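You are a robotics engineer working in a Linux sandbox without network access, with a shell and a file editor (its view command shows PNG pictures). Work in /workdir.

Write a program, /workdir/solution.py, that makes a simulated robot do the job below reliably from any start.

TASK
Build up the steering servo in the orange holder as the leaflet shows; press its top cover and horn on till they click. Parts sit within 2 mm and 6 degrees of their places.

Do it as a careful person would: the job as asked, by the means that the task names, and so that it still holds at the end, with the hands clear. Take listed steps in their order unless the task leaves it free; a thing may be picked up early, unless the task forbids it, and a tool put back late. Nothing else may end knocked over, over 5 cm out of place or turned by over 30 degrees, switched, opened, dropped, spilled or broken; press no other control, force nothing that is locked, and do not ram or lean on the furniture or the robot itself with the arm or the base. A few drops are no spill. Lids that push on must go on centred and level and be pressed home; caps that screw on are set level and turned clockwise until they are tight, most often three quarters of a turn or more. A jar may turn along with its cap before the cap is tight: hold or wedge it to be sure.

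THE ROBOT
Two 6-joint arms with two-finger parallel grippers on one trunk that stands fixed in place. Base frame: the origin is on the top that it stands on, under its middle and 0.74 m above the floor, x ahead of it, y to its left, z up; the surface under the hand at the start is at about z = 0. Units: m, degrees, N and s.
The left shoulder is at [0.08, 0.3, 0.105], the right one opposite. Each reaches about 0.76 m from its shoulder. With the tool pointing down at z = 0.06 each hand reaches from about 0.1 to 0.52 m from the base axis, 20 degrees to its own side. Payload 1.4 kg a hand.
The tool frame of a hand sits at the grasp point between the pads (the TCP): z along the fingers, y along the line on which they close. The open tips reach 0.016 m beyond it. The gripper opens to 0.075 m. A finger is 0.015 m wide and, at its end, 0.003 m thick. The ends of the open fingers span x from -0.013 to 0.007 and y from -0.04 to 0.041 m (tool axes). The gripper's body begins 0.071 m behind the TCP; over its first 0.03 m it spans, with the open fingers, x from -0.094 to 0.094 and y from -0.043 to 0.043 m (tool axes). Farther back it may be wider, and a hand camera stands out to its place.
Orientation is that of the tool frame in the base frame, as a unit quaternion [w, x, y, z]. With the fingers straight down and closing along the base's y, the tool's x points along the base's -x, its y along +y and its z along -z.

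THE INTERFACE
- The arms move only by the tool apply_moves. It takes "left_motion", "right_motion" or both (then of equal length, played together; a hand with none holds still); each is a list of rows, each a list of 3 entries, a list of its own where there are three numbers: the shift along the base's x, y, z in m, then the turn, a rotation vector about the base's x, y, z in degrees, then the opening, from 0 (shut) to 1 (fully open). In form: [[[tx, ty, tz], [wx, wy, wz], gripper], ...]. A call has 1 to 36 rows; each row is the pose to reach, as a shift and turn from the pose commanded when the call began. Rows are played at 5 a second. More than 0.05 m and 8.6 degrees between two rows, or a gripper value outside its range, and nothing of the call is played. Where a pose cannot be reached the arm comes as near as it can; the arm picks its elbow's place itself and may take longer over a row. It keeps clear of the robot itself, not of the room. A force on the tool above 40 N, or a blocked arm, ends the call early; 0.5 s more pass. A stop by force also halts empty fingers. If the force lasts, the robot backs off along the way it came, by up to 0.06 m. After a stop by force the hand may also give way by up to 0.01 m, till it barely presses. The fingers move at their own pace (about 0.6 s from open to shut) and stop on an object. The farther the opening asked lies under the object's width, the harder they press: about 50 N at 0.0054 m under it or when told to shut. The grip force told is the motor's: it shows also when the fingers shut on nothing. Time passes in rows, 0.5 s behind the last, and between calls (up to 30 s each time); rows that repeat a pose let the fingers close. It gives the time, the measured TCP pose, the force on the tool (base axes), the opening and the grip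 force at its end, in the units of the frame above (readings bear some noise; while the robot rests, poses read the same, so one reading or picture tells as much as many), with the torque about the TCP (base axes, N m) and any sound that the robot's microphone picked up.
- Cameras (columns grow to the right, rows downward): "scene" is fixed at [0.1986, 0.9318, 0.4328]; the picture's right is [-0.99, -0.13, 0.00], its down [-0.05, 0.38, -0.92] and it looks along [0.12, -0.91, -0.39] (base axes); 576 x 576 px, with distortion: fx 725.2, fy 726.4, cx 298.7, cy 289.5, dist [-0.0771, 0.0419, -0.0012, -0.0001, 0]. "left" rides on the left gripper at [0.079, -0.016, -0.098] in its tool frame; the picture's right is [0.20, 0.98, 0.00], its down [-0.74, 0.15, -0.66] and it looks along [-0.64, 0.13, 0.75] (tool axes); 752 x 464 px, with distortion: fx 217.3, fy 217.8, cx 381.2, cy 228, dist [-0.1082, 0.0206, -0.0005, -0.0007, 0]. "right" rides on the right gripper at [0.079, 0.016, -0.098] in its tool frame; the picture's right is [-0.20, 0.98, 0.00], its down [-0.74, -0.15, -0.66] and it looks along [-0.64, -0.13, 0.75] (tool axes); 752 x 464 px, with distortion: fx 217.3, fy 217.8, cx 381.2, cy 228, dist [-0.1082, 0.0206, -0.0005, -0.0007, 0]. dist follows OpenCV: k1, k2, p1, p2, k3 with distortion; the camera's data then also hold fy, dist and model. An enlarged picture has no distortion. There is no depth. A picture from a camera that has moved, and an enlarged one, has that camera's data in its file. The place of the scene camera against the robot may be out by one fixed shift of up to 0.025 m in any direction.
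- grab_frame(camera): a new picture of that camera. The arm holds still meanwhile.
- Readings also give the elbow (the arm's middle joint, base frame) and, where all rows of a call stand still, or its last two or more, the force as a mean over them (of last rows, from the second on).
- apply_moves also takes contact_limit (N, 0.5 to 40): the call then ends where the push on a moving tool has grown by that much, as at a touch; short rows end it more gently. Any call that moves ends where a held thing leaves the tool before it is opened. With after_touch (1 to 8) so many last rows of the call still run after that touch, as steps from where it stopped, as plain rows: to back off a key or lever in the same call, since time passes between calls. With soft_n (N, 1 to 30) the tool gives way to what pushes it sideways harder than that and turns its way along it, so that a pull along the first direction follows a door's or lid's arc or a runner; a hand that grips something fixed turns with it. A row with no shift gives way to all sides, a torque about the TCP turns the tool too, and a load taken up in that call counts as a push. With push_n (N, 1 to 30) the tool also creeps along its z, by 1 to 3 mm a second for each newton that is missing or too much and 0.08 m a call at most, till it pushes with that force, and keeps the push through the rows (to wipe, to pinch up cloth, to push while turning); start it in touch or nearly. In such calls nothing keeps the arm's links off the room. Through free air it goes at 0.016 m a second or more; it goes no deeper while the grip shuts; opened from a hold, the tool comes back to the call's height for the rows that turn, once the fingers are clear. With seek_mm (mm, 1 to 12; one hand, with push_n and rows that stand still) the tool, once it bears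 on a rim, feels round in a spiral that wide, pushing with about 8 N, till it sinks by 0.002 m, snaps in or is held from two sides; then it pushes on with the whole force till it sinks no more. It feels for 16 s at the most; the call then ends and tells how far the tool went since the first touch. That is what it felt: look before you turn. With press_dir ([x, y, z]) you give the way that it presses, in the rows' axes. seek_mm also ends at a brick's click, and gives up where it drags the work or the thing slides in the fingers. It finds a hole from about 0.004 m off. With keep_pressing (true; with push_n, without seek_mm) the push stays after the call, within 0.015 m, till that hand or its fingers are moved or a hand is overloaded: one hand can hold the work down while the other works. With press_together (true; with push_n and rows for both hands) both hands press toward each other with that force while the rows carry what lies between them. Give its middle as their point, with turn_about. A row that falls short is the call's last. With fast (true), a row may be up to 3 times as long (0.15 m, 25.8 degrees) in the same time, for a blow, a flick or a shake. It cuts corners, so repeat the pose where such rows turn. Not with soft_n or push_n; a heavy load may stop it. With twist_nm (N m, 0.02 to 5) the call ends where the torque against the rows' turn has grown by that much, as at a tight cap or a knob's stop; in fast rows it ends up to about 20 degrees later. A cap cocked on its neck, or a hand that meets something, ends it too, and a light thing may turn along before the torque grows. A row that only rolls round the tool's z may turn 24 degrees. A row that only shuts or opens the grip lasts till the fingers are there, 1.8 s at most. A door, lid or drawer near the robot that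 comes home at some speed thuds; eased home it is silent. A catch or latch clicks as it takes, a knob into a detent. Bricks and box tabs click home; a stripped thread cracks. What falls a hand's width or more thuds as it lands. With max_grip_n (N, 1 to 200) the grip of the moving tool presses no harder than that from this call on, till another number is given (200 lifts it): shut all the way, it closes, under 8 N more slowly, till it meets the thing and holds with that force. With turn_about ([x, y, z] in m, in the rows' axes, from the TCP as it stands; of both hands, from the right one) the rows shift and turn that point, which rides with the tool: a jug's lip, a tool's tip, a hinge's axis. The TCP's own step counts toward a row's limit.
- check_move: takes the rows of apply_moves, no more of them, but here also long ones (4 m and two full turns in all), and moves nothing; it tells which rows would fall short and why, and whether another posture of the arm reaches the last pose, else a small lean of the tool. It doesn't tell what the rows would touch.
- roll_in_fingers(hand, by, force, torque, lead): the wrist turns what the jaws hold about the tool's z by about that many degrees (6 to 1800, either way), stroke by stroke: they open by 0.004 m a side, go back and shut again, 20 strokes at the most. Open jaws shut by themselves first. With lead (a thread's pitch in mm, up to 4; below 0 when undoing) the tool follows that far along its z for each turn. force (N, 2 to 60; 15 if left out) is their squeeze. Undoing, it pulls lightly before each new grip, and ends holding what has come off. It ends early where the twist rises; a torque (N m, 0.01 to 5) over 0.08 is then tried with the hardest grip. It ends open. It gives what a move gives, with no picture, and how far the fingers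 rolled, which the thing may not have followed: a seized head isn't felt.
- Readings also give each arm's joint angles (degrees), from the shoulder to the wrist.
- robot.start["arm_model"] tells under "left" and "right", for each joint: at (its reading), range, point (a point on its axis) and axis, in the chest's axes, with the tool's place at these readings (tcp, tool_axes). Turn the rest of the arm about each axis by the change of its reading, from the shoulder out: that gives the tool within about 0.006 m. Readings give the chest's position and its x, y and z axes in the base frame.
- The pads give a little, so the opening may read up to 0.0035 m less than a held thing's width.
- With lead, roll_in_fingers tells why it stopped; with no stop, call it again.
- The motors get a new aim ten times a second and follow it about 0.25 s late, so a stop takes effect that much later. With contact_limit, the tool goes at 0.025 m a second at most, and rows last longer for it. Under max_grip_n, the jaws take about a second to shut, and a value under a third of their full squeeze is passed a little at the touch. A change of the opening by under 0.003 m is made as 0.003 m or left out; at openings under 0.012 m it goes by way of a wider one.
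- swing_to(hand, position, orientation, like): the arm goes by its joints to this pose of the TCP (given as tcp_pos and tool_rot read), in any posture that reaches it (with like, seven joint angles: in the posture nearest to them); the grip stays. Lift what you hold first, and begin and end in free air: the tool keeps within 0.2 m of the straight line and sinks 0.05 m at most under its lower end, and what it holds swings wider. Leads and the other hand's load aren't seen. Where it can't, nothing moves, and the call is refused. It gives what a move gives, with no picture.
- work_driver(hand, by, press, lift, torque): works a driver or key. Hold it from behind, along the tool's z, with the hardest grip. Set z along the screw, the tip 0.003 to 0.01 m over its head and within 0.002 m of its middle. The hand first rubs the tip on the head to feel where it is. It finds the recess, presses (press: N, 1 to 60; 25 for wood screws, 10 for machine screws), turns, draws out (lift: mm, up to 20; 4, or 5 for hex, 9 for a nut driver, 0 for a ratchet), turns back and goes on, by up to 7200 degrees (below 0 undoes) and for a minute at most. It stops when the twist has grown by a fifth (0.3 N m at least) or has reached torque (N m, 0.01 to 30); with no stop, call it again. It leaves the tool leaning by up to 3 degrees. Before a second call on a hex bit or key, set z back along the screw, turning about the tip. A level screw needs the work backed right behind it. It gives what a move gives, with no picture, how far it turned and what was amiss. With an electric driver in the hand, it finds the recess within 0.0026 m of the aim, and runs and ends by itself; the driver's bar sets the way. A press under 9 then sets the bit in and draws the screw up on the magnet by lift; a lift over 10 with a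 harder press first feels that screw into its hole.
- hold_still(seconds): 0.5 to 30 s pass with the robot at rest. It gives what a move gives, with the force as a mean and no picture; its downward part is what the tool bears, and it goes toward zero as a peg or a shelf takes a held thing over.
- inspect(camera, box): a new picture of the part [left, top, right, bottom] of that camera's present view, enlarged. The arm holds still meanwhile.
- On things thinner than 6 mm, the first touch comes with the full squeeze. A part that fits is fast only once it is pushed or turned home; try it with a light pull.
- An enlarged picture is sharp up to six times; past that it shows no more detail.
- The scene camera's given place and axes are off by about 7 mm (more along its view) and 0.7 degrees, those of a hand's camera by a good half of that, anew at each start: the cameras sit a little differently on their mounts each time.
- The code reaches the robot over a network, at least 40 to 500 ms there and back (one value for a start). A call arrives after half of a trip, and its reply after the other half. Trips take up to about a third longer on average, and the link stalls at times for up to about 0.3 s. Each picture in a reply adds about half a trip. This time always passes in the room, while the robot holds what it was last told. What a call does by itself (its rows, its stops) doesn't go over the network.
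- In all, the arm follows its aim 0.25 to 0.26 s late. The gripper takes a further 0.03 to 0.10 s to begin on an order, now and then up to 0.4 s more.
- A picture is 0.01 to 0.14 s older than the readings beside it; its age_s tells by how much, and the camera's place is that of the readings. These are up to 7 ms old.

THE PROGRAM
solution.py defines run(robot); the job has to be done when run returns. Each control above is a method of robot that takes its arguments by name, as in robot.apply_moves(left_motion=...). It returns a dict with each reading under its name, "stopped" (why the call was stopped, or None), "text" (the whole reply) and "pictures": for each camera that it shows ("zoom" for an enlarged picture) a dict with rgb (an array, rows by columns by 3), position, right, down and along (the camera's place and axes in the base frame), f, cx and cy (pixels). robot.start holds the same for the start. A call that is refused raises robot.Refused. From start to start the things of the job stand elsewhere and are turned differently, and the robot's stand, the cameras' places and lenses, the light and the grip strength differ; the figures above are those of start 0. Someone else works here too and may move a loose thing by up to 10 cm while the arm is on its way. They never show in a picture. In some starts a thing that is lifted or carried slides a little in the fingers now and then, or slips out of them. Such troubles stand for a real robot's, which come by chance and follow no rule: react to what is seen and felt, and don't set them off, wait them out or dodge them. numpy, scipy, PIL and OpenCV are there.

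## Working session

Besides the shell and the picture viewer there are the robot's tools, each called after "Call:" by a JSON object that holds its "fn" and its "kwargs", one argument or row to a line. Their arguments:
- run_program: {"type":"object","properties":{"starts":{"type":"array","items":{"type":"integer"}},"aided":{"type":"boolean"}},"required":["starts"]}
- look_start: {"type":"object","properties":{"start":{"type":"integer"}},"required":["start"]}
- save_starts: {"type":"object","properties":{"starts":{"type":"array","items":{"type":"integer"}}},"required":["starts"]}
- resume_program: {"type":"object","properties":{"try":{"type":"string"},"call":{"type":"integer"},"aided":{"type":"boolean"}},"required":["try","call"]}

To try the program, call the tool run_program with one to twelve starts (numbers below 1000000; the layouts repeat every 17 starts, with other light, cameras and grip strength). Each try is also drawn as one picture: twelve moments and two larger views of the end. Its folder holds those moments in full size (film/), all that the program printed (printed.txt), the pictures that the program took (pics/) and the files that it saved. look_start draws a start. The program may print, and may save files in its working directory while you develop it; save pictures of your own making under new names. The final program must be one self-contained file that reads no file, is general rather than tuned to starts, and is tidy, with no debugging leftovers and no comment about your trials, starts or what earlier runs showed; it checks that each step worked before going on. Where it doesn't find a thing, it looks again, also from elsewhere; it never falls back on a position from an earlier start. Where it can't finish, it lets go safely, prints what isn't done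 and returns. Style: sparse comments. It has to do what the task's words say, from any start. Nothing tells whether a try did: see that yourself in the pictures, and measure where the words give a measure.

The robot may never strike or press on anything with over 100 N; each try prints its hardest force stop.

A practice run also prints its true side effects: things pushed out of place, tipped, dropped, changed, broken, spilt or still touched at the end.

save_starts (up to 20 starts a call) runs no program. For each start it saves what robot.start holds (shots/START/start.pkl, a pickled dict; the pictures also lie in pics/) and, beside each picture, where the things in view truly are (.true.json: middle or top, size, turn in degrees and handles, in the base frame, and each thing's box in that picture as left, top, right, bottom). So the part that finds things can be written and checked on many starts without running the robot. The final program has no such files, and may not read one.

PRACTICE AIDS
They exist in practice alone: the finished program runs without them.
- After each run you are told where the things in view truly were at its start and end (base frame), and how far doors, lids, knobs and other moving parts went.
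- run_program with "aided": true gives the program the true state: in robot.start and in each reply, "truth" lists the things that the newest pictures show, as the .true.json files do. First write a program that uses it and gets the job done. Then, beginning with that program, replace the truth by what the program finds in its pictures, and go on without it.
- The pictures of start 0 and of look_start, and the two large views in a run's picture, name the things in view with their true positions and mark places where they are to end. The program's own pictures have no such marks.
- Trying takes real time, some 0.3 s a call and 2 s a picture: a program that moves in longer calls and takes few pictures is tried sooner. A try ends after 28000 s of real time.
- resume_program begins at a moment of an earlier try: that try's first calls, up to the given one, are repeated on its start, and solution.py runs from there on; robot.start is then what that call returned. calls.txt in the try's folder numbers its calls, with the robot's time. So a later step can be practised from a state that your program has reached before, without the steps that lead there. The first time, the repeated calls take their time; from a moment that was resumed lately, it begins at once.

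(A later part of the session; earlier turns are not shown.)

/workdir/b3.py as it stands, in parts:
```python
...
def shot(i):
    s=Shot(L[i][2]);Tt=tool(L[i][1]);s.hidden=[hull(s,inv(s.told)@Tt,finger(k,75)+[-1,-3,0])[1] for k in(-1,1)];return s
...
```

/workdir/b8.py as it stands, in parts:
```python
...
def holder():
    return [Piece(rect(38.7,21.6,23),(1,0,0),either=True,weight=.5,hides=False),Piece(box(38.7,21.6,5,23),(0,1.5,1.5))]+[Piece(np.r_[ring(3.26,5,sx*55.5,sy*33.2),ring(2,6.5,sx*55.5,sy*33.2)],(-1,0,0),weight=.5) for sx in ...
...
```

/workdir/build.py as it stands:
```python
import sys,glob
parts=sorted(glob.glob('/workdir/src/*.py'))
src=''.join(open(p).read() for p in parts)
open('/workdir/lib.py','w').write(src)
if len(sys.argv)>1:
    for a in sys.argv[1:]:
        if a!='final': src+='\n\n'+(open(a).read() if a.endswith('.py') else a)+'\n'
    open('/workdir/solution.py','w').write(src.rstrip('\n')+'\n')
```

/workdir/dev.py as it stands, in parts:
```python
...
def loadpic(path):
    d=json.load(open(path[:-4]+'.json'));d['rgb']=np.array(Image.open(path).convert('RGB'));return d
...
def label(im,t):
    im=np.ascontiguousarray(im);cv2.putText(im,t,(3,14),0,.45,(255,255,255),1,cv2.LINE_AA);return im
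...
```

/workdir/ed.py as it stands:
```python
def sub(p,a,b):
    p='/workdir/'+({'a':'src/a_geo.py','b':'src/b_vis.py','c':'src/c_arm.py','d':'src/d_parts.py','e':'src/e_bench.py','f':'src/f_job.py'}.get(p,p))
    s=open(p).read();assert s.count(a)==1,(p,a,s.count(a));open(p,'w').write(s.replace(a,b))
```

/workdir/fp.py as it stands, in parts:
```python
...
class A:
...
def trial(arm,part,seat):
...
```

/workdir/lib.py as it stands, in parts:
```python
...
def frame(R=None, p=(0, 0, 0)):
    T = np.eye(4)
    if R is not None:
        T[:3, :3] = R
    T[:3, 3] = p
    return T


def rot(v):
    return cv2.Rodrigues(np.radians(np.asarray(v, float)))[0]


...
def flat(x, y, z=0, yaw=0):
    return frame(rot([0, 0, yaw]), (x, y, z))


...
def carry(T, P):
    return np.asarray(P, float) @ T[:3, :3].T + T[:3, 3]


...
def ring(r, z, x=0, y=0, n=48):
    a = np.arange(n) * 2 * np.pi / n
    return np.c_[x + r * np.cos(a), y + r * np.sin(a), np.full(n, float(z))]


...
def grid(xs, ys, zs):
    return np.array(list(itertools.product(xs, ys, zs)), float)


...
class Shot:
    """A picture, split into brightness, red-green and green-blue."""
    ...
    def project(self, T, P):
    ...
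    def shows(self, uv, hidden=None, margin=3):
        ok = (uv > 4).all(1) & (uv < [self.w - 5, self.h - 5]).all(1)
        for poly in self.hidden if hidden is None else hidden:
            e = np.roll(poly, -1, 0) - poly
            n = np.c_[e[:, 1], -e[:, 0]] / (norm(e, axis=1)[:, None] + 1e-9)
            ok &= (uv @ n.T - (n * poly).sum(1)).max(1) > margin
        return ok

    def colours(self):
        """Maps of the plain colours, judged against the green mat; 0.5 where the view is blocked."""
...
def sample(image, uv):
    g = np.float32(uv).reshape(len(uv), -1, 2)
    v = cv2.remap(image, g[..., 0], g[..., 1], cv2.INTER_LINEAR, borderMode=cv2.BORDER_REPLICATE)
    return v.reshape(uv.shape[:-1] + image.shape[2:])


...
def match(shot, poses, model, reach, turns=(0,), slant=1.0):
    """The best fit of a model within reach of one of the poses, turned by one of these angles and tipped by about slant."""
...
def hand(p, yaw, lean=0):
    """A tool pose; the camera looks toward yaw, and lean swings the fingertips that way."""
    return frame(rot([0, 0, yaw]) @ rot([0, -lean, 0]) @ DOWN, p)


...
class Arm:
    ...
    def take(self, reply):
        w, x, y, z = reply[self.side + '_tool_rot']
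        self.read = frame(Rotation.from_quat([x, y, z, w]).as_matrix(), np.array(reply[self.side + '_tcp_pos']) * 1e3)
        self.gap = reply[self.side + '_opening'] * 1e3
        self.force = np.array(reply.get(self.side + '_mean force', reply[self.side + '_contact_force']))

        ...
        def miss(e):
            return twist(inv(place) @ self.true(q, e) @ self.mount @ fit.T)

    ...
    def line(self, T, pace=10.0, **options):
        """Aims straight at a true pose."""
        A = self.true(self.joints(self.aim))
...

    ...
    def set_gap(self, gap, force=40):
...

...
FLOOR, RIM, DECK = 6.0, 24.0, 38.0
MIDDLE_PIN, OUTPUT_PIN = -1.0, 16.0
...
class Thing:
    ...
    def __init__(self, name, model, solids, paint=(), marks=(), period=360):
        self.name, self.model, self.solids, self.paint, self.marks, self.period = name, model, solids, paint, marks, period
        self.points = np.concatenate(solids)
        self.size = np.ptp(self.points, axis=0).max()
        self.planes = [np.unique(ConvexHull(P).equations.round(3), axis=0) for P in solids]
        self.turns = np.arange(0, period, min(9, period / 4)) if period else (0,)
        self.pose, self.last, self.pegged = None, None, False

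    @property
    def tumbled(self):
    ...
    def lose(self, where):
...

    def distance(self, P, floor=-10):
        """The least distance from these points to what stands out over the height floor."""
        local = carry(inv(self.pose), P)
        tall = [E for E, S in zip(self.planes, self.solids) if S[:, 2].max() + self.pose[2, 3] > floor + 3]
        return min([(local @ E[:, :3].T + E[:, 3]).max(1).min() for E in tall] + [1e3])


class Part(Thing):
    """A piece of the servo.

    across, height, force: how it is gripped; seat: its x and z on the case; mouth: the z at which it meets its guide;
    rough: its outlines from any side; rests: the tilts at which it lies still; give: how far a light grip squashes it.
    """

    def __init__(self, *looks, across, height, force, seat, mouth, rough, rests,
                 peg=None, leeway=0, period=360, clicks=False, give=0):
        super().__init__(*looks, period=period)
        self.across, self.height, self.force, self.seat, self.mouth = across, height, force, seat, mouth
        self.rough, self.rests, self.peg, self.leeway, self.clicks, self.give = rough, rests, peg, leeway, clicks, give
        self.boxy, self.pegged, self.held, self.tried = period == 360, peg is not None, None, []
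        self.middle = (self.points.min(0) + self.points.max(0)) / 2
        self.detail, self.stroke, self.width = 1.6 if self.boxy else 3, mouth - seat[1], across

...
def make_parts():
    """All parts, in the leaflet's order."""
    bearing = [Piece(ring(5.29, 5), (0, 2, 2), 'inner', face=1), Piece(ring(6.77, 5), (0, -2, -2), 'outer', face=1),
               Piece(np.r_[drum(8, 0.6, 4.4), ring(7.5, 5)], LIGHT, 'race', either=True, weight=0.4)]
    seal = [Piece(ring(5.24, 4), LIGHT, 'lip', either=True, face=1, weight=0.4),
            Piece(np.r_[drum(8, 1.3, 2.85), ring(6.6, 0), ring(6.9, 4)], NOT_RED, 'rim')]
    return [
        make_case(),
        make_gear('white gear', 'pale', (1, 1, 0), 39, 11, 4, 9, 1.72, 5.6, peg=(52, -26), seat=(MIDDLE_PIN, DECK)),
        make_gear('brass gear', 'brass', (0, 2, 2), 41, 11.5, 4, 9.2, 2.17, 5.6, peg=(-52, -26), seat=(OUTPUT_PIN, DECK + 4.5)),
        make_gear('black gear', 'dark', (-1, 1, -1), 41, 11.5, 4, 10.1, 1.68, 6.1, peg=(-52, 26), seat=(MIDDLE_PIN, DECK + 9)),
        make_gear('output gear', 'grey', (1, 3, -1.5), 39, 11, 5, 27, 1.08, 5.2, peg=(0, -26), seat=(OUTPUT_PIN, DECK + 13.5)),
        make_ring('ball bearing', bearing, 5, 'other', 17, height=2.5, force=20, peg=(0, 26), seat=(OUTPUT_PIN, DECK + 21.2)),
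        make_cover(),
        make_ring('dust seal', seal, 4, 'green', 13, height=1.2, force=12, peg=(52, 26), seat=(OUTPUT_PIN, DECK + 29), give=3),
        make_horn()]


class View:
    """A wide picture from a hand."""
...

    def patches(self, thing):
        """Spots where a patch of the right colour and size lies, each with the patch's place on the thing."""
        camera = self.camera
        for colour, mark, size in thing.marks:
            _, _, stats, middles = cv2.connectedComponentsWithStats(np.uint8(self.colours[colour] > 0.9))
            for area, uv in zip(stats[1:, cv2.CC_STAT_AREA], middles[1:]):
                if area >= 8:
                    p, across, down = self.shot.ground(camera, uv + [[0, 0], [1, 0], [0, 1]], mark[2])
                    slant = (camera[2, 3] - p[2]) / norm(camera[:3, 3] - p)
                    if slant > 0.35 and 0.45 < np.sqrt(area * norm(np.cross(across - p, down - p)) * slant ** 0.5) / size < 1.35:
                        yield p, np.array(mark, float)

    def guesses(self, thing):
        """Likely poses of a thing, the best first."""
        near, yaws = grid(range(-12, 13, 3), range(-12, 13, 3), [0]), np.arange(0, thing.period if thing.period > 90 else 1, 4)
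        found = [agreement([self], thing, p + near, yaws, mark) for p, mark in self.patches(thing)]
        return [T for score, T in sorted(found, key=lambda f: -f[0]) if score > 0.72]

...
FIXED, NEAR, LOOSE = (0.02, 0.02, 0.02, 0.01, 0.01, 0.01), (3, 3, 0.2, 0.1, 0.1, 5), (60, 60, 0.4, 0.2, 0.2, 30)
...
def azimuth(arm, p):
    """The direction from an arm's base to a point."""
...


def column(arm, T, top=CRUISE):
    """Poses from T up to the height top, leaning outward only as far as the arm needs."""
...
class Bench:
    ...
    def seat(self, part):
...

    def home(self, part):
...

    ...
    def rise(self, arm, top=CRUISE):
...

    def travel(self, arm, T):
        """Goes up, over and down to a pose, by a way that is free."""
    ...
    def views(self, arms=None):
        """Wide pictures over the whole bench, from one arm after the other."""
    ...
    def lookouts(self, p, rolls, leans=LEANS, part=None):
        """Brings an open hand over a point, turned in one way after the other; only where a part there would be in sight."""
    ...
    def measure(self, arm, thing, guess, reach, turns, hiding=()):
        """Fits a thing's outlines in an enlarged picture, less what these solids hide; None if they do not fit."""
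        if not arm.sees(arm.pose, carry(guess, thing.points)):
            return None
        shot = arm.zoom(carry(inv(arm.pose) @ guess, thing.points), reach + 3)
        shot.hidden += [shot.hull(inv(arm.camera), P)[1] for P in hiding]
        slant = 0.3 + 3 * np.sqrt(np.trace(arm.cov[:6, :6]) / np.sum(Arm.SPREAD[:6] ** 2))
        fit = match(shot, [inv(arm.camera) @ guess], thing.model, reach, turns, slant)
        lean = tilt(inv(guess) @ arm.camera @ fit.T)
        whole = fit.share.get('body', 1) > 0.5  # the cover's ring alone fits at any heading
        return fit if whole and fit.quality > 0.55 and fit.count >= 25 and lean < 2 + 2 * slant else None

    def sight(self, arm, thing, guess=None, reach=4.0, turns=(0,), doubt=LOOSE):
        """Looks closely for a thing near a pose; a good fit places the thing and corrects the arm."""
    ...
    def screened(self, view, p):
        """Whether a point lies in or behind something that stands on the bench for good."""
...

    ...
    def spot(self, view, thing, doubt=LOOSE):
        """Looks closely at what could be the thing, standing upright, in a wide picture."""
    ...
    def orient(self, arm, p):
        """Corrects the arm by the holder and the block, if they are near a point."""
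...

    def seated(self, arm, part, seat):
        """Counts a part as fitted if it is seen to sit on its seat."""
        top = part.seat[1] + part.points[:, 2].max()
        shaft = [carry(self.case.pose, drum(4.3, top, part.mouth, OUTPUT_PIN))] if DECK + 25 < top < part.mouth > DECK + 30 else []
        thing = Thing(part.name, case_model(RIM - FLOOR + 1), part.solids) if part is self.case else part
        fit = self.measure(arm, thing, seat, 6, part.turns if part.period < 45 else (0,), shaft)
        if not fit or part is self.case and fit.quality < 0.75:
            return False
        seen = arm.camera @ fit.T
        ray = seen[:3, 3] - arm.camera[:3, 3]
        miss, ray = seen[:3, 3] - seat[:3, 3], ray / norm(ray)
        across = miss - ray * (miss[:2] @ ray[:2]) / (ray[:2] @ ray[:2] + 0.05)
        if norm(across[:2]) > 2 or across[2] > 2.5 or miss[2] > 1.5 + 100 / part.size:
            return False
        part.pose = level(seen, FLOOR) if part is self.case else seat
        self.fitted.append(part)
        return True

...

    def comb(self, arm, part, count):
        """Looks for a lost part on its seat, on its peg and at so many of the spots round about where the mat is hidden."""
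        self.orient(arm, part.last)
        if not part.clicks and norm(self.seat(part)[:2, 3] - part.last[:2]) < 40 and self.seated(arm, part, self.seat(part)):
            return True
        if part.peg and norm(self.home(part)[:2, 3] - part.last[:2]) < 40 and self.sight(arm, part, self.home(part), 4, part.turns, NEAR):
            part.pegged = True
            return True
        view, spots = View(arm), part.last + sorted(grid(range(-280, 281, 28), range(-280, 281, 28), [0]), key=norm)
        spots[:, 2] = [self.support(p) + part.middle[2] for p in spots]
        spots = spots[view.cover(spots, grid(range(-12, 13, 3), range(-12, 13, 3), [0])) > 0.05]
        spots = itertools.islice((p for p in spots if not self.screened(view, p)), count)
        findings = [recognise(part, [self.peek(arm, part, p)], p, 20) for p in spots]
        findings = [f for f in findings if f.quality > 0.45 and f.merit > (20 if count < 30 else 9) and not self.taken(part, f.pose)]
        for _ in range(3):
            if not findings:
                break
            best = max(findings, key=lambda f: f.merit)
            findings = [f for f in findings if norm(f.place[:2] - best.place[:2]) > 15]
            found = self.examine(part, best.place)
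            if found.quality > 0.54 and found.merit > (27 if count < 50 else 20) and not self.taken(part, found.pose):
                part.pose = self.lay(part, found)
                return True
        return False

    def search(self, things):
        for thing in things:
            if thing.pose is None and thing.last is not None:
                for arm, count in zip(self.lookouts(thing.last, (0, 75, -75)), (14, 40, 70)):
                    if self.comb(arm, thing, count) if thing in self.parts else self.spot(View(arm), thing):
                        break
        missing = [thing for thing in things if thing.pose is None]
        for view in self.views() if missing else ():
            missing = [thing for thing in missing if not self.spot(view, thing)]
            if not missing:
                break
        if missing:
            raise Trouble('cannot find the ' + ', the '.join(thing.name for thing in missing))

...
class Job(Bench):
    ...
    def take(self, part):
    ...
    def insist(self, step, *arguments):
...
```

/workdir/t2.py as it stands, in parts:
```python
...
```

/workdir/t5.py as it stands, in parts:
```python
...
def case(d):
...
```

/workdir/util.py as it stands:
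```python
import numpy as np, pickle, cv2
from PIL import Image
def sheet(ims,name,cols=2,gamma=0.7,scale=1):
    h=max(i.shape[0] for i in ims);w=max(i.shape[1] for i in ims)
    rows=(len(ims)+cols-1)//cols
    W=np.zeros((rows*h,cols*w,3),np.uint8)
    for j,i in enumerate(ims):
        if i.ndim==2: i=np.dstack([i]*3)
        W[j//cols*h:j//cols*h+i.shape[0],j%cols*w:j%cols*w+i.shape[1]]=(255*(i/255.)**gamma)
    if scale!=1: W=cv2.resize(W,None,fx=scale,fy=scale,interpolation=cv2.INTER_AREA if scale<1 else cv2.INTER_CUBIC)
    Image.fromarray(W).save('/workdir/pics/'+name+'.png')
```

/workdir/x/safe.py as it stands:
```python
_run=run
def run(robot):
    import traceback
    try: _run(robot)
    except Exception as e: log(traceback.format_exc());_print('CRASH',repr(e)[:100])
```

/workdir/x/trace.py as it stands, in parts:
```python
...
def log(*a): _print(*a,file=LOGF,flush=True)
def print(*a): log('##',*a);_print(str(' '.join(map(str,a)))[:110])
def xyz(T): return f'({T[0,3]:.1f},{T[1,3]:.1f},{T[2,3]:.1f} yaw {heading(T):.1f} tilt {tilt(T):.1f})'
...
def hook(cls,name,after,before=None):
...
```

```bash
cd /workdir && python3 - <<'EOF'
from ed import sub
# colour check
sub('d','''        self.pose, self.last, self.pegged = None, None, False

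''','''        self.pose, self.last, self.pegged, self.tint = None, None, False, None

''')
sub('d','''    def distance(self, P, floor=-10):
''','''    def tinged(self, fit):
        """Whether the top has its tint, if it has a steady one, where its outlines were fitted."""
        if self.tint is None:
            return True
        uv = fit.shot.project(fit.T, self.paint[0][0])
        tints = sample(fit.shot.ch, uv[None])[0, fit.shot.shows(uv), 1:]
        return len(tints) > 0 and norm(np.median(tints, 0) - self.tint) < 0.16

    def distance(self, P, floor=-10):
''')
sub('d','''    rough: its outlines from any side; rests: the tilts at which it lies still; give: how far a light grip squashes it.
''','''    rough: its outlines from any side; rests: the tilts at which it lies still; give: how far a light grip squashes it;
    tint: the red-green and green-blue of its top.
''')
sub('d','''peg=None, leeway=0, period=360, clicks=False, give=0):''','''peg=None, leeway=0, period=360, clicks=False, give=0, tint=None):''')
sub('d','''        self.boxy, self.pegged, self.held, self.tried = period == 360, peg is not None, None, []
''','''        self.boxy, self.pegged, self.tint, self.held, self.tried = period == 360, peg is not None, tint, None, []
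''')
sub('d','''peg=(52, -26), seat=(MIDDLE_PIN, DECK)),''','''peg=(52, -26), seat=(MIDDLE_PIN, DECK), tint=(0, 0)),''')
sub('d','''peg=(0, -26), seat=(OUTPUT_PIN, DECK + 13.5)),''','''peg=(0, -26), seat=(OUTPUT_PIN, DECK + 13.5), tint=(0, 0)),''')
sub('d','''peg=(52, 26), seat=(OUTPUT_PIN, DECK + 29), give=3),''','''peg=(52, 26), seat=(OUTPUT_PIN, DECK + 29), give=3,
                  tint=(-0.26, 0.19)),''')
sub('e','''        return fit if whole and fit.quality > 0.55 and fit.count >= 25 and lean < 2 + 2 * slant else None
''','''        return fit if whole and fit.quality > 0.55 and fit.count >= 25 and lean < 2 + 2 * slant and thing.tinged(fit) else None
''')
sub('e','''        if norm(across[:2]) > 2 or across[2] > 2.5 or miss[2] > 1.5 + 100 / part.size:
''','''        if norm(across[:2]) > 2 or not -4.5 < across[2] < 2.5 or miss[2] > 1.5 + 100 / part.size:
''')
# wider search
sub('d','''    def patches(self, thing):
        """Spots where a patch of the right colour and size lies, each with the patch's place on the thing."""
        camera = self.camera
        for colour, mark, size in thing.marks:
''','''    def patches(self, marks):
        """Spots where a patch with the colour and size of a mark lies, each with the mark's place on its thing."""
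        camera = self.camera
        for colour, mark, size in marks:
''')
sub('d','''for p, mark in self.patches(thing)]''','''for p, mark in self.patches(thing.marks)]''')
sub('e','''    def comb(self, arm, part, count):
        """Looks for a lost part on its seat, on its peg and at so many of the spots round about where the mat is hidden."""
        self.orient(arm, part.last)
        if not part.clicks and norm(self.seat(part)[:2, 3] - part.last[:2]) < 40 and self.seated(arm, part, self.seat(part)):
            return True
        if part.peg and norm(self.home(part)[:2, 3] - part.last[:2]) < 40 and self.sight(arm, part, self.home(part), 4, part.turns, NEAR):
            part.pegged = True
            return True
        view, spots = View(arm), part.last + sorted(grid(range(-280, 281, 28), range(-280, 281, 28), [0]), key=norm)
''','''    def comb(self, arm, part, near, count):
        """Looks near a point for a lost part: on its seat, on its peg and at so many of the spots where the mat is hidden."""
        self.orient(arm, near)
        if not part.clicks and norm(self.seat(part)[:2, 3] - near[:2]) < 40 and self.seated(arm, part, self.seat(part)):
            return True
        if part.peg and norm(self.home(part)[:2, 3] - near[:2]) < 40 and self.sight(arm, part, self.home(part), 4, part.turns, NEAR):
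            part.pegged = True
            return True
        view, spots = View(arm), near + sorted(grid(range(-280, 281, 28), range(-280, 281, 28), [0]), key=norm)
''')
sub('e','''    def search(self, things):
        for thing in things:
''','''    def chase(self, part, views):
        """Looks for a part wherever these views show something unknown, of about its size, alone on the mat."""
        spots = []
        for view in views:
            for p, _ in view.patches([('other', part.middle, 0.85 * part.size)]):
                known = self.screened(view, p) or any(thing.distance(p[None]) < 25 for thing in self.things)
                if not known and all(norm(p - other) > 50 for other in spots):
                    spots.append(p)
        return any(self.comb(arm, part, p, 50) for p in spots[:5] for arm in self.lookouts(p, [0]))

    def search(self, things):
        """Looks for those that are missing, round where they were and then all over the bench."""
        for thing in things:
''')
sub('e','''if self.comb(arm, thing, count) if''','''if self.comb(arm, thing, thing.last, count) if''')
sub('e','''        missing = [thing for thing in things if thing.pose is None]
        for view in self.views() if missing else ():
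            missing = [thing for thing in missing if not self.spot(view, thing)]
            if not missing:
                break
''','''        missing, seen = [thing for thing in things if thing.pose is None], []
        for view in self.views() if missing else ():
            seen.append(view)
            missing = [thing for thing in missing if not self.spot(view, thing)]
            if not missing:
                break
        missing = [thing for thing in missing if thing.last is None or thing not in self.parts or not self.chase(thing, seen)]
''')
EOF
python3 build.py && OMP_NUM_THREADS=1 python3 fp.py | grep -v "^    "; cat > fp3.py <<'EOF'
from fp import *
# the seal's seat in pictures of the bare cover, and what the wide views make of the stray seal
seal,cover=job.parts[7],job.parts[6];job.case.pose=flat(389.3,169.5,FLOOR,-135);job.holder.pose=flat(389.3,169.5,0,-135)
for tint in (None,seal.tint):
    seal.tint=tint;n=k=0
    for f in sorted(glob.glob('runs/049_start145/pics/*_zoom.png')):
        i=int(f.split('/')[-1].split('_')[0])
        if not 328<=i<=1074: continue
        s=Shot(loadpic(f));P=carry(inv(s.told)@job.seat(cover),ring(13,29,OUTPUT_PIN))
        if s.f[0]<1000 or P[:,2].min()<50 or not s.shows(s.project(np.eye(4),P)).all() or i%3 and i!=1074: continue
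        fit=match(s,[inv(s.told)@job.seat(cover)],cover.model,25,(-3,0,3),3)
        if fit.quality<.6: continue
        arm=A();arm.shot=s;arm.camera=job.seat(cover)@inv(fit.T);x=trial(arm,seal,job.seat(seal));n+=1;k+=x['ok']
    print('tint',tint,'bare covers',n,'taken for a seal',k)
for i in (329,346,468,470,472,474,476):
    v=View.__new__(View);v.shot=Shot(loadpic(f'runs/049_start145/pics/{i}_left.png'));v.colours=v.shot.colours()
    View.camera=property(lambda s:s.shot.told)
    print(i,[p.round() for p,_ in v.patches([('other',seal.middle,.85*seal.size)])])
EOF
python3 fp3.py
```

```text
273
white gear there 43 fits 43 accepted 43
white gear ABSENT 44 fits 0 accepted 0
brass gear there 42 fits 42 accepted 42
brass gear ABSENT 43 fits 0 accepted 0
black gear there 38 fits 38 accepted 38
black gear ABSENT 42 fits 1 accepted 0
output gear there 38 fits 38 accepted 38
output gear ABSENT 38 fits 0 accepted 0
ball bearing there 37 fits 37 accepted 37
ball bearing ABSENT 38 fits 0 accepted 0
dust seal there 31 fits 31 accepted 31
tint None bare covers 29 taken for a seal 13
tint (-0.26, 0.19) bare covers 29 taken for a seal 0
329 [array([550.,  81.,   2.]), array([611.,   2.,   2.]), array([662.,   8.,   2.]), array([678., -25.,   2.]), array([702., -25.,   2.])]
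346 [array([640., 337.,   2.]), array([349., 412.,   2.]), array([371., 418.,   2.]), array([362., 417.,   2.]), array([685., 348.,   2.]), array([347., 437.,   2.]), array([359., 432.,   2.]), array([371., 456.,   2.]), array([717., 379.,   2.]), array([349., 477.,   2.]), array([744., 423.,   2.]), array([385., 520.,   2.]), array([790., 490.,   2.]), array([771., 493.,   2.])]
468 []
470 [array([576., 205.,   2.])]
472 [array([ 76., 213.,   2.])]
474 []
476 [array([183., 741.,   2.]), array([326., 577.,   2.]), array([350., 598.,   2.]), array([330., 602.,   2.]), array([380., 619.,   2.]), array([427., 681.,   2.]), array([406., 757.,   2.])]
```

```bash
cd /workdir && python3 - <<'EOF'
from ed import sub
sub('e','''                if not known and all(norm(p - other) > 50 for other in spots):
                    spots.append(p)
        return any(self.comb(arm, part, p, 50) for p in spots[:5] for arm in self.lookouts(p, [0]))
''','''                alone = view.cover(p[None], ring(part.size + 12, 0))[0] < 0.05
                if alone and not known and all(norm(p - other) > 50 for other in spots):
                    spots.append(p)
        spots.sort(key=lambda p: norm(p - part.last))
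        return any(self.comb(arm, part, p, 50) for p in spots[:5] for arm in self.lookouts(p, [0]))
''')
EOF
cat > x/far.py <<'EOF'
def run(robot):
    """Dev test of the wide search: a part is let fall far from where the program then believes it was lost."""
    job=Job(robot);job.insist(job.survey)
    hook(Bench,'chase',lambda s,r,part,*a:print('chase',part.name,r))
    hook(Bench,'comb',nothing,lambda s,arm,part,p,c:log('comb at',p,c))
    for k,at,lean,roll in ((7,(330,560,45),0,0),(5,(300,-130,45),0,0),(3,(440,520,45),20,0)):
        part=job.parts[k];arm=job.take(part)
        if k==5: at=(230,30,45)
        yaw=azimuth(arm,np.array(at));T=hand(at,yaw,lean)
        job.travel(arm,column(arm,T)[-1])
        if k!=3: T=frame(rot(rot([0,0,yaw])@[0,-42,0])@T[:3,:3],at)
        arm.line(T);arm.load=None;arm.set_gap(arm.gap+10);job.rise(arm)
        part.lose(flat(400,180) if k!=5 else flat(520,330))
        part.marks=()
        try:
            job.search([part]);print('found',part.name,xyz(part.pose))
        except Trouble as e: print(e)
        for c in ('scene','left'):
            t=robot.grab_frame(camera=c).get('truth') or []
            log(c,[(x['name'],x.get('centre')) for x in (t if isinstance(t,list) else t.get('things',t))])
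EOF
python3 build.py x/trace.py x/far.py x/safe.py; grep -n "def hook\|'comb'" x/trace.py | head
```

```text
22:def hook(cls,name,after,before=None):
37:hook(Bench,'comb',lambda s,r,arm,part,*a:log('    comb',r,xyz(part.pose) if r else ''),lambda s,arm,part,*a:log('    combing',part.last,'call',arm.robot.n))
```

Call:
{"fn": "run_program", "kwargs": {
  "starts": [0,3,7,11],
  "aided": true
}}

```text
start 0: the program ran to its end; ended at 742 s after 850 calls; force stops 0; side effects: none; picture: runs/051_start0/film.png
truly, at the start (base frame, m): servo case middle [0.268, -0.006, 0.03], turned 123.0 degrees; servo gear middle [0.356, 0.273, 0.024], turned -123.0 degrees; servo gear middle [0.413, 0.36, 0.025], turned -123.0 degrees; servo gear middle [0.457, 0.331, 0.025], turned -123.0 degrees; output gear middle [0.385, 0.317, 0.034], turned -123.0 degrees; ball bearing middle [0.428, 0.288, 0.023], turned -123.0 degrees; dust seal middle [0.399, 0.245, 0.022], turned -123.0 degrees; servo top cover middle [0.221, -0.107, 0.015], turned 56.0 degrees; servo horn middle [0.324, 0.209, 0.006], turned -69.0 degrees; peg block middle [0.406, 0.302, 0.013], turned -123.0 degrees; notebook middle [0.191, -0.438, 0.007], turned -143.0 degrees; leaflet middle [0.562, 0.001, 0.133], turned -126.0 degrees
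truly, at the end (base frame, m): servo case middle [0.268, -0.006, 0.03], turned 123.0 degrees; servo gear middle [0.356, 0.273, 0.024], turned -123.0 degrees; servo gear middle [0.413, 0.36, 0.025], turned -123.0 degrees; servo gear middle [0.463, 0.519, 0.005], turned -98.0 degrees; output gear middle [0.385, 0.317, 0.034], turned -123.0 degrees; ball bearing middle [0.227, 0.049, 0.003], turned -178.0 degrees; dust seal middle [0.366, 0.577, 0.002], turned -25.0 degrees; servo top cover middle [0.221, -0.107, 0.015], turned 56.0 degrees; servo horn middle [0.324, 0.209, 0.006], turned -69.0 degrees; notebook middle [0.191, -0.438, 0.007], turned -143.0 degrees; peg block middle [0.406, 0.302, 0.013], turned -123.0 degrees
chase dust seal False
cannot find the dust seal
chase ball bearing True
found ball bearing (217.2,46.7,0.0 yaw -0.0 tilt 0.0)
chase black gear True
found black gear (444.2,524.9,0.0 yaw 0.7 tilt 0.0)

start 3: the program ran to its end; ended at 994 s after 914 calls; force stops 0; side effects: none; picture: runs/051_start3/film.png
truly, at the start (base frame, m): servo case middle [0.303, -0.019, 0.03], turned 35.0 degrees; servo gear middle [0.424, 0.221, 0.024], turned -130.0 degrees; servo gear middle [0.49, 0.301, 0.025], turned -130.0 degrees; servo gear middle [0.531, 0.268, 0.025], turned -130.0 degrees; output gear middle [0.457, 0.261, 0.034], turned -130.0 degrees; ball bearing middle [0.497, 0.228, 0.023], turned -130.0 degrees; dust seal middle [0.464, 0.188, 0.022], turned -130.0 degrees; servo top cover middle [0.18, 0.179, 0.015], turned 107.0 degrees; servo horn middle [0.185, -0.043, 0.006], turned -156.0 degrees; peg block middle [0.477, 0.245, 0.013], turned -130.0 degrees; notebook middle [0.191, -0.438, 0.007], turned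 -143.0 degrees; leaflet middle [0.521, -0.047, 0.133], turned -140.0 degrees
truly, at the end (base frame, m): servo case middle [0.303, -0.019, 0.03], turned 35.0 degrees; servo gear middle [0.424, 0.221, 0.024], turned -130.0 degrees; servo gear middle [0.49, 0.301, 0.025], turned -130.0 degrees; servo gear middle [0.45, 0.519, 0.005], turned 9.0 degrees; output gear middle [0.457, 0.261, 0.034], turned -130.0 degrees; ball bearing middle [0.261, -0.017, 0.003], turned -42.0 degrees; dust seal middle [0.347, 0.569, 0.002], turned -100.0 degrees; servo top cover middle [0.18, 0.179, 0.015], turned 107.0 degrees; servo horn middle [0.185, -0.043, 0.006], turned -156.0 degrees; notebook middle [0.191, -0.438, 0.007], turned -143.0 degrees; peg block middle [0.477, 0.245, 0.013], turned -130.0 degrees; leaflet middle [0.521, -0.047, 0.133], turned -140.0 degrees
chase dust seal True
found dust seal (341.2,574.9,0.0 yaw -0.1 tilt 0.0)
chase ball bearing False
cannot find the ball bearing
chase black gear True
found black gear (445.4,523.9,0.0 yaw 0.8 tilt 0.0)

start 7: the program ran to its end; ended at 691 s after 687 calls; force stops 0; side effects: none; picture: runs/051_start7/film.png
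truly, at the start (base frame, m): servo case middle [0.125, 0.073, 0.03], turned -23.0 degrees; servo gear middle [0.417, 0.356, 0.024], turned -155.0 degrees; servo gear middle [0.511, 0.4, 0.025], turned -155.0 degrees; servo gear middle [0.534, 0.353, 0.025], turned -155.0 degrees; output gear middle [0.464, 0.378, 0.034], turned -155.0 degrees; ball bearing middle [0.486, 0.331, 0.023], turned -155.0 degrees; dust seal middle [0.439, 0.309, 0.022], turned -155.0 degrees; servo top cover middle [0.285, 0.264, 0.015], turned 10.0 degrees; servo horn middle [0.283, 0.143, 0.006], turned -164.0 degrees; peg block middle [0.475, 0.355, 0.013], turned -155.0 degrees; notebook middle [0.226, -0.403, 0.007], turned -143.0 degrees; leaflet middle [0.5, 0.014, 0.133], turned -117.0 degrees
truly, at the end (base frame, m): servo case middle [0.125, 0.073, 0.03], turned -23.0 degrees; servo gear middle [0.417, 0.356, 0.024], turned -155.0 degrees; servo gear middle [0.511, 0.4, 0.025], turned -155.0 degrees; servo gear middle [0.452, 0.521, 0.005], turned -113.0 degrees; output gear middle [0.464, 0.378, 0.034], turned -155.0 degrees; ball bearing middle [0.244, -0.012, 0.003], turned -155.0 degrees; dust seal middle [0.346, 0.576, 0.002], turned 11.0 degrees; servo top cover middle [0.285, 0.264, 0.015], turned 10.0 degrees; servo horn middle [0.283, 0.143, 0.006], turned -164.0 degrees; notebook middle [0.226, -0.403, 0.007], turned -143.0 degrees; peg block middle [0.475, 0.355, 0.013], turned -155.0 degrees
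chase dust seal False
cannot find the dust seal
chase ball bearing True
found ball bearing (256.8,-13.3,0.0 yaw 0.1 tilt 0.0)
chase black gear True
found black gear (448.8,528.5,0.0 yaw -1.0 tilt 0.0)

start 11: the program ran to its end; ended at 834 s after 1070 calls; force stops 0; side effects: none; picture: runs/051_start11/film.png
truly, at the start (base frame, m): servo case middle [0.194, 0.109, 0.03], turned -138.0 degrees; servo gear middle [0.393, 0.262, 0.024], turned -170.0 degrees; servo gear middle [0.495, 0.281, 0.025], turned -170.0 degrees; servo gear middle [0.504, 0.229, 0.025], turned -170.0 degrees; output gear middle [0.444, 0.271, 0.034], turned -170.0 degrees; ball bearing middle [0.453, 0.22, 0.023], turned -170.0 degrees; dust seal middle [0.402, 0.211, 0.022], turned -170.0 degrees; servo top cover middle [0.226, 0.024, 0.015], turned 118.0 degrees; servo horn middle [0.093, 0.0, 0.006], turned -55.0 degrees; peg block middle [0.448, 0.246, 0.013], turned -170.0 degrees; notebook middle [0.191, -0.438, 0.007], turned -143.0 degrees; leaflet middle [0.516, -0.032, 0.133], turned -134.0 degrees
truly, at the end (base frame, m): servo case middle [0.194, 0.109, 0.03], turned -138.0 degrees; servo gear middle [0.393, 0.262, 0.024], turned -170.0 degrees; servo gear middle [0.495, 0.281, 0.025], turned -170.0 degrees; servo gear middle [0.431, 0.53, 0.005], turned -40.0 degrees; output gear middle [0.444, 0.271, 0.034], turned -170.0 degrees; ball bearing middle [0.238, 0.023, 0.032], turned 134.0 degrees; dust seal middle [0.343, 0.587, 0.002], turned 30.0 degrees; servo top cover middle [0.225, 0.023, 0.015], turned 118.0 degrees; servo horn middle [0.093, 0.0, 0.006], turned -55.0 degrees; notebook middle [0.191, -0.438, 0.007], turned -143.0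 degrees; peg block middle [0.448, 0.246, 0.013], turned -170.0 degrees; leaflet middle [0.516, -0.032, 0.133], turned -134.0 degrees
chase dust seal False
cannot find the dust seal
chase ball bearing False
cannot find the ball bearing
chase black gear True
found black gear (445.7,521.6,0.0 yaw -0.1 tilt 0.0)
```

```bash
cd /workdir && for s in 0 7 11; do echo == $s; grep -E "comb at|^## |examined" runs/051_start$s/log.txt | head -22 | cut -c1-130; done; cat > k2.py <<'EOF'
from dev import *
ims=[]
for s,p in ((0,(366,577,2)),(3,(347,569,2)),(7,(346,576,2)),(11,(343,587,2))):
    fs=sorted(glob.glob(f'runs/051_start{s}/pics/*_left.png'),key=lambda f:int(f.split('/')[-1].split('_')[0]))
    fs=[f for f in fs if int(f.split('/')[-1].split('_')[0])>90];n=0
    for f in fs:
        sh=Shot(loadpic(f));uv=sh.project(inv(sh.told),np.array([p],float))
        if abs(sh.told[2,3]-265)>25 or not sh.shows(uv).all(): continue
        u,v=uv[0].astype(int);c=sh.colours();sl=np.s_[max(v-30,0):v+30,max(u-40,0):u+40]
        a=cv2.resize(sh.rgb[sl],(240,180),interpolation=cv2.INTER_NEAREST);b=cv2.resize(np.uint8(255*np.dstack([c['other'],c['green'],c['other']])[sl]),(240,180),interpolation=cv2.INTER_NEAREST)
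        ims+=[label(a,f'{s} '+f.split('/')[-1][:4]),b];n+=1
        if n==3: break
sheet(ims,'a',6,1)
EOF
python3 k2.py
```

```text
== 0
comb at [400. 180.   0.] 14
comb at [400. 180.   0.] 40
    examined [301.15 211.14   9.53] -> [302.34 205.16   8.45] q 0.38 m 8 (300.6,204.2,8.4 yaw 120.2 tilt 89.7)
comb at [400. 180.   0.] 70
    examined [299.92 205.84   4.71] -> [302.51 205.13   8.42] q 0.54 m 8 (300.8,204.1,8.4 yaw 120.1 tilt 89.6)
comb at [534.75 218.56   2.  ] 50
comb at [148.1  722.98   2.  ] 50
comb at [151.14 841.45   2.  ] 50
    examined [ 69.67 902.95  13.12] -> [ 52.28 897.7   -5.48] q 0.00 m 4 (51.1,896.3,-6.2 yaw 140.0 tilt 68.8)
## chase dust seal False
## cannot find the dust seal
comb at [520. 330.   0.] 14
comb at [520. 330.   0.] 40
    examined [435.39 273.97   2.15] -> [426.   283.   -13.22] q 0.15 m 1 (428.1,281.8,-14.0 yaw -120.0 tilt 71.7)
comb at [520. 330.   0.] 70
    examined [302.   195.15   0.59] -> [302.98 202.05  12.67] q 0.34 m 6 (301.4,200.1,12.7 yaw 140.3 tilt 89.9)
    examined [330.11 169.65   2.97] -> [318.97 163.37   4.07] q 0.17 m 2 (317.4,165.2,3.2 yaw 40.2 tilt 70.6)
    examined [353.79 141.06  -0.78] -> [330.28 129.78   3.84] q 0.20 m 2 (328.7,127.9,3.9 yaw 139.8 tilt 90.3)
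comb at [217.03  46.05   2.5 ] 50
    examined [216.64  47.36   4.46] -> [217.17  46.68   2.62] q 0.93 m 67 (217.2,46.7,0.1 yaw -0.0 tilt 0.1)
## chase ball bearing True
## found ball bearing (217.2,46.7,0.0 yaw -0.0 tilt 0.0)
== 7
comb at [400. 180.   0.] 14
comb at [400. 180.   0.] 40
    examined [293.51 133.45  10.15] -> [294.95 134.14   7.74] q 0.23 m 10 (295.7,132.3,7.7 yaw -159.8 tilt 90.0)
comb at [400. 180.   0.] 70
## chase dust seal False
## cannot find the dust seal
comb at [520. 330.   0.] 14
comb at [520. 330.   0.] 40
comb at [520. 330.   0.] 70
    examined [269.78 111.58  -6.14] -> [292.73 119.66  -1.52] q 0.00 m 1 (290.4,119.3,-2.4 yaw 100.0 tilt 69.8)
    examined [281.19 137.6    6.85] -> [283.1  139.28   8.48] q 0.29 m 6 (285.3,140.5,8.5 yaw -59.5 tilt 90.1)
    examined [379.76 194.71  -5.79] -> [367.38 181.75 -19.37] q 0.30 m 3 (365.7,183.6,-19.4 yaw 40.7 tilt 89.9)
comb at [256.99 -10.68   2.5 ] 50
    examined [256.59 -13.16   3.48] -> [256.82 -13.26   2.38] q 0.91 m 64 (256.8,-13.3,-0.1 yaw 0.1 tilt 0.0)
## chase ball bearing True
## found ball bearing (256.8,-13.3,0.0 yaw 0.1 tilt 0.0)
comb at [400. 180.   0.] 14
    examined [396.19 137.87   7.95] -> [389.93 154.15  17.44] q 0.38 m 13 (392.9,157.9,19.1 yaw -38.0 tilt 109.2)
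comb at [400. 180.   0.] 40
    examined [385.85 157.47  12.44] -> [390.79 143.03  20.48] q 0.48 m 14 (387.5,146.5,18.9 yaw 41.9 tilt 71.3)
    examined [456.69 357.37  28.26] -> [463.95 364.1   41.88] q 0.03 m 2 (468.9,363.2,41.8 yaw -100.1 tilt 89.4)
    examined [458.95 288.51   4.76] -> [459.77 288.88   6.44] q 0.22 m 7 (458.2,293.4,8.2 yaw 19.2 tilt 110.3)
== 11
comb at [400. 180.   0.] 14
comb at [400. 180.   0.] 40
comb at [400. 180.   0.] 70
    examined [133.81  55.78  -8.57] -> [147.92  48.88   7.78] q 0.00 m 0 (147.9,48.9,5.8 yaw -0.0 tilt 0.0)
comb at [458.29 622.01   2.  ] 50
    examined [337.16 652.66  -8.17] -> [339.25 655.53 -33.64] q 0.00 m 1 (340.5,654.1,-34.3 yaw -139.5 tilt 70.5)
comb at [406.87 628.75   2.  ] 50
    examined [301.27 615.49  -7.57] -> [308.79 624.11 -11.19] q 0.10 m 2 (310.0,622.7,-11.9 yaw -138.8 tilt 69.8)
## chase dust seal False
## cannot find the dust seal
comb at [520. 330.   0.] 14
comb at [520. 330.   0.] 40
    examined [780.7  478.4   14.58] -> [780.7  478.4   14.58] q 0.00 m 0 
comb at [520. 330.   0.] 70
    examined [342.56 157.99  -0.18] -> [332.51 147.84 -12.92] q 0.42 m 4 (330.9,149.6,-13.8 yaw 41.5 tilt 70.1)
    examined [386.74 130.95  11.54] -> [385.15 112.86   9.01] q 0.00 m 1 (387.6,112.4,9.0 yaw -99.8 tilt 89.9)
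    examined [284.76  64.87  16.73] -> [282.82  72.81  15.68] q 0.19 m 4 (281.3,71.0,14.9 yaw 139.4 tilt 70.8)
comb at [407.78 630.85   2.5 ] 50
comb at [513.3 665.    2.5] 50
## chase ball bearing False
## cannot find the ball bearing
comb at [400. 180.   0.] 14
```

View /workdir/pics/a.png

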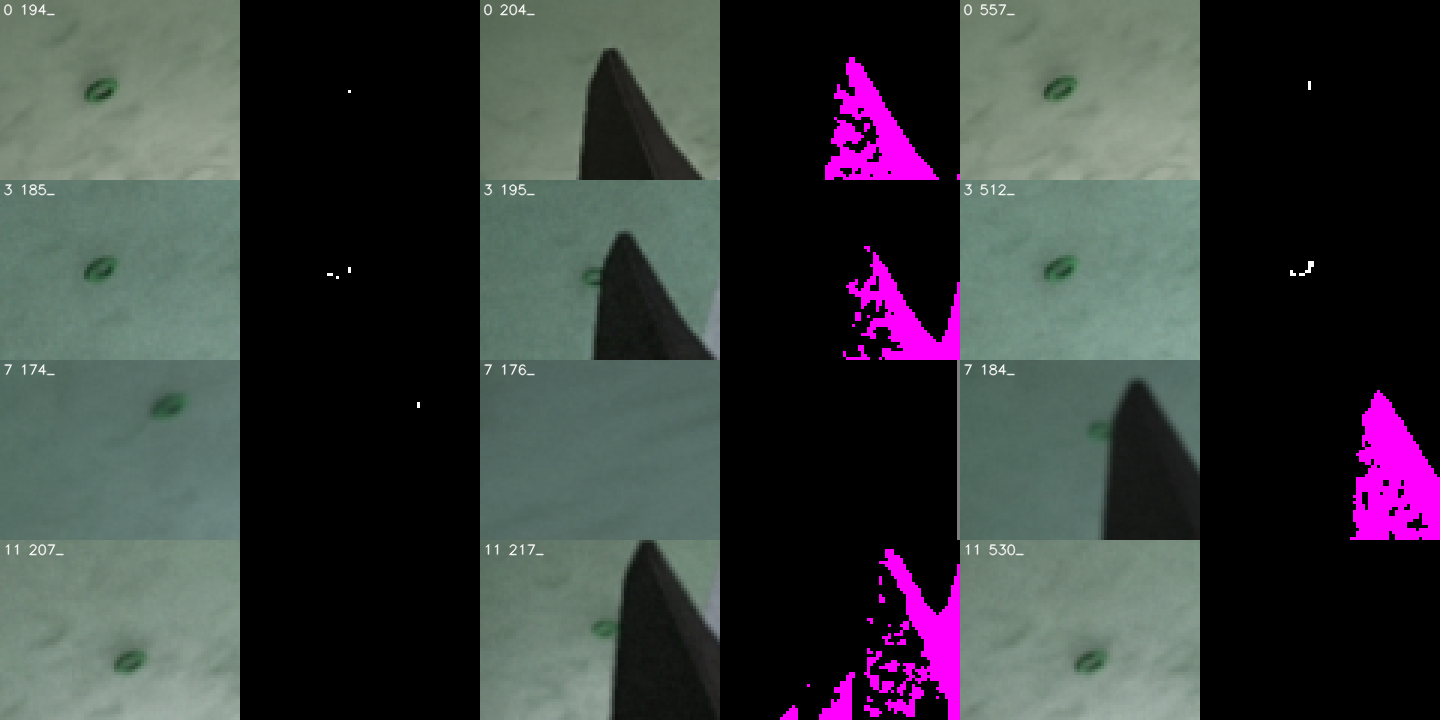

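```bash
cd /workdir && cat > k3.py <<'EOF'
from dev import *
def sat(sh):
    rgb = cv2.GaussianBlur(sh.rgb.astype(np.float32), (0, 0), 0.8) + 1
    r, g, b = cv2.split(rgb);green = (g > 1.12 * r) & (g > b) & (g > 25)
    mat = np.median(rgb[green] if green.mean() > 0.02 else rgb.reshape(-1, 3), 0)
    h, s, v = cv2.split(cv2.cvtColor(rgb * np.float32([0.77, 1, 0.84] / mat), cv2.COLOR_RGB2HSV))
    return s-cv2.medianBlur(np.uint8(255*s),21)/255,(h > 95) & (h < 175) & (s > 0.1) & (s < 0.42)
TH=(.05,.06,.08,.1)
for d,p in (('051_start0',(366,577,2)),('051_start3',(347,569,2)),('051_start7',(346,576,2)),('051_start11',(343,587,2)),('049_start145',(664,676,8))):
    fs=sorted(glob.glob(f'runs/{d}/pics/*_left.png'),key=lambda f:int(f.split('/')[-1].split('_')[0]))
    fs=[f for f in fs if int(f.split('/')[-1].split('_')[0])>(90 if '051' in d else 320)];n=0
    for f in fs:
        sh=Shot(loadpic(f));uv=sh.project(inv(sh.told),np.array([p],float))
        if not sh.shows(uv).all() or carry(inv(sh.told),np.array(p,float))[2]<50: continue
        u,v=uv[0].astype(int);ds,mat=sat(sh);open_=cv2.erode(np.uint8(cv2.medianBlur(np.uint8(mat),21)),np.ones((15,15)))>0
        sl=np.s_[max(v-22,0):v+22,max(u-22,0):u+22]
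        if open_[sl].mean()<.6: continue
        far=open_.copy();far[sl]=0
        print(d,f.split('/')[-1],'dist %.0f'%norm(sh.told[:3,3]-p),'seal px',[int(((ds>t)&open_)[sl].sum()) for t in TH]);n+=1
        if n==3: break
tot=np.zeros((len(TH),2));N=0;worst=[]
for f in sorted(glob.glob('runs/04[2-9]_*/pics/01[2-9]_left.png'))[::2]:
    sh=Shot(loadpic(f));ds,mat=sat(sh);open_=cv2.erode(np.uint8(mat),np.ones((9,9)))>0;row=[]
    for i,t in enumerate(TH):
        a=cv2.connectedComponentsWithStats(np.uint8((ds>t)&open_))[2][1:,4];tot[i]+=((a>=8).sum(),a.sum()/open_.sum());row.append(int((a>=8).sum()))
    N+=1;worst.append(row)
print(N,'false blobs per picture, share of mat',tot/N,np.max(worst,0))
EOF
python3 k3.py
```

```text
051_start0 194_left.png dist 452 seal px [91, 87, 78, 70]
051_start0 204_left.png dist 411 seal px [0, 0, 0, 0]
051_start0 557_left.png dist 452 seal px [91, 88, 79, 69]
051_start3 185_left.png dist 440 seal px [95, 89, 78, 69]
051_start3 195_left.png dist 405 seal px [58, 55, 43, 35]
051_start3 268_left.png dist 241 seal px [228, 223, 202, 192]
051_start7 174_left.png dist 451 seal px [95, 89, 78, 72]
051_start7 176_left.png dist 482 seal px [0, 0, 0, 0]
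051_start7 184_left.png dist 415 seal px [38, 36, 29, 25]
051_start11 207_left.png dist 454 seal px [85, 78, 66, 59]
051_start11 217_left.png dist 423 seal px [101, 87, 69, 54]
051_start11 295_left.png dist 211 seal px [31, 25, 17, 7]
049_start145 664_left.png dist 707 seal px [87, 52, 17, 8]
049_start145 803_left.png dist 709 seal px [56, 23, 2, 0]
049_start145 957_left.png dist 709 seal px [124, 70, 24, 5]
89 false blobs per picture, share of mat [[2.45 0.  ]
 [1.52 0.  ]
 [0.64 0.  ]
 [0.2  0.  ]] [16 12  8  2]
```

```bash
cd /workdir && python3 - <<'EOF'
from ed import sub
sub('b','''        maps = dict(mat=mat, other=~mat, pale=~mat & (s < 0.22) & (v > 1.3), grey=~mat & (s < 0.3) & (v > 0.6),
''','''        vivid = s > cv2.medianBlur(np.uint8(255 * s), 21) / 255 + 0.1
        maps = dict(mat=mat, other=~mat | vivid, pale=~mat & (s < 0.22) & (v > 1.3), grey=~mat & (s < 0.3) & (v > 0.6),
''')
sub('e','''0.85 * part.size)''','''part.size)''')
EOF
sed -i 's/for k,at,lean,roll in (.*):/for k,at,lean,roll in ((7,(330,560,45),0,0),):/' x/far.py; python3 build.py x/trace.py x/far.py x/safe.py
```

```text
(no output)
```

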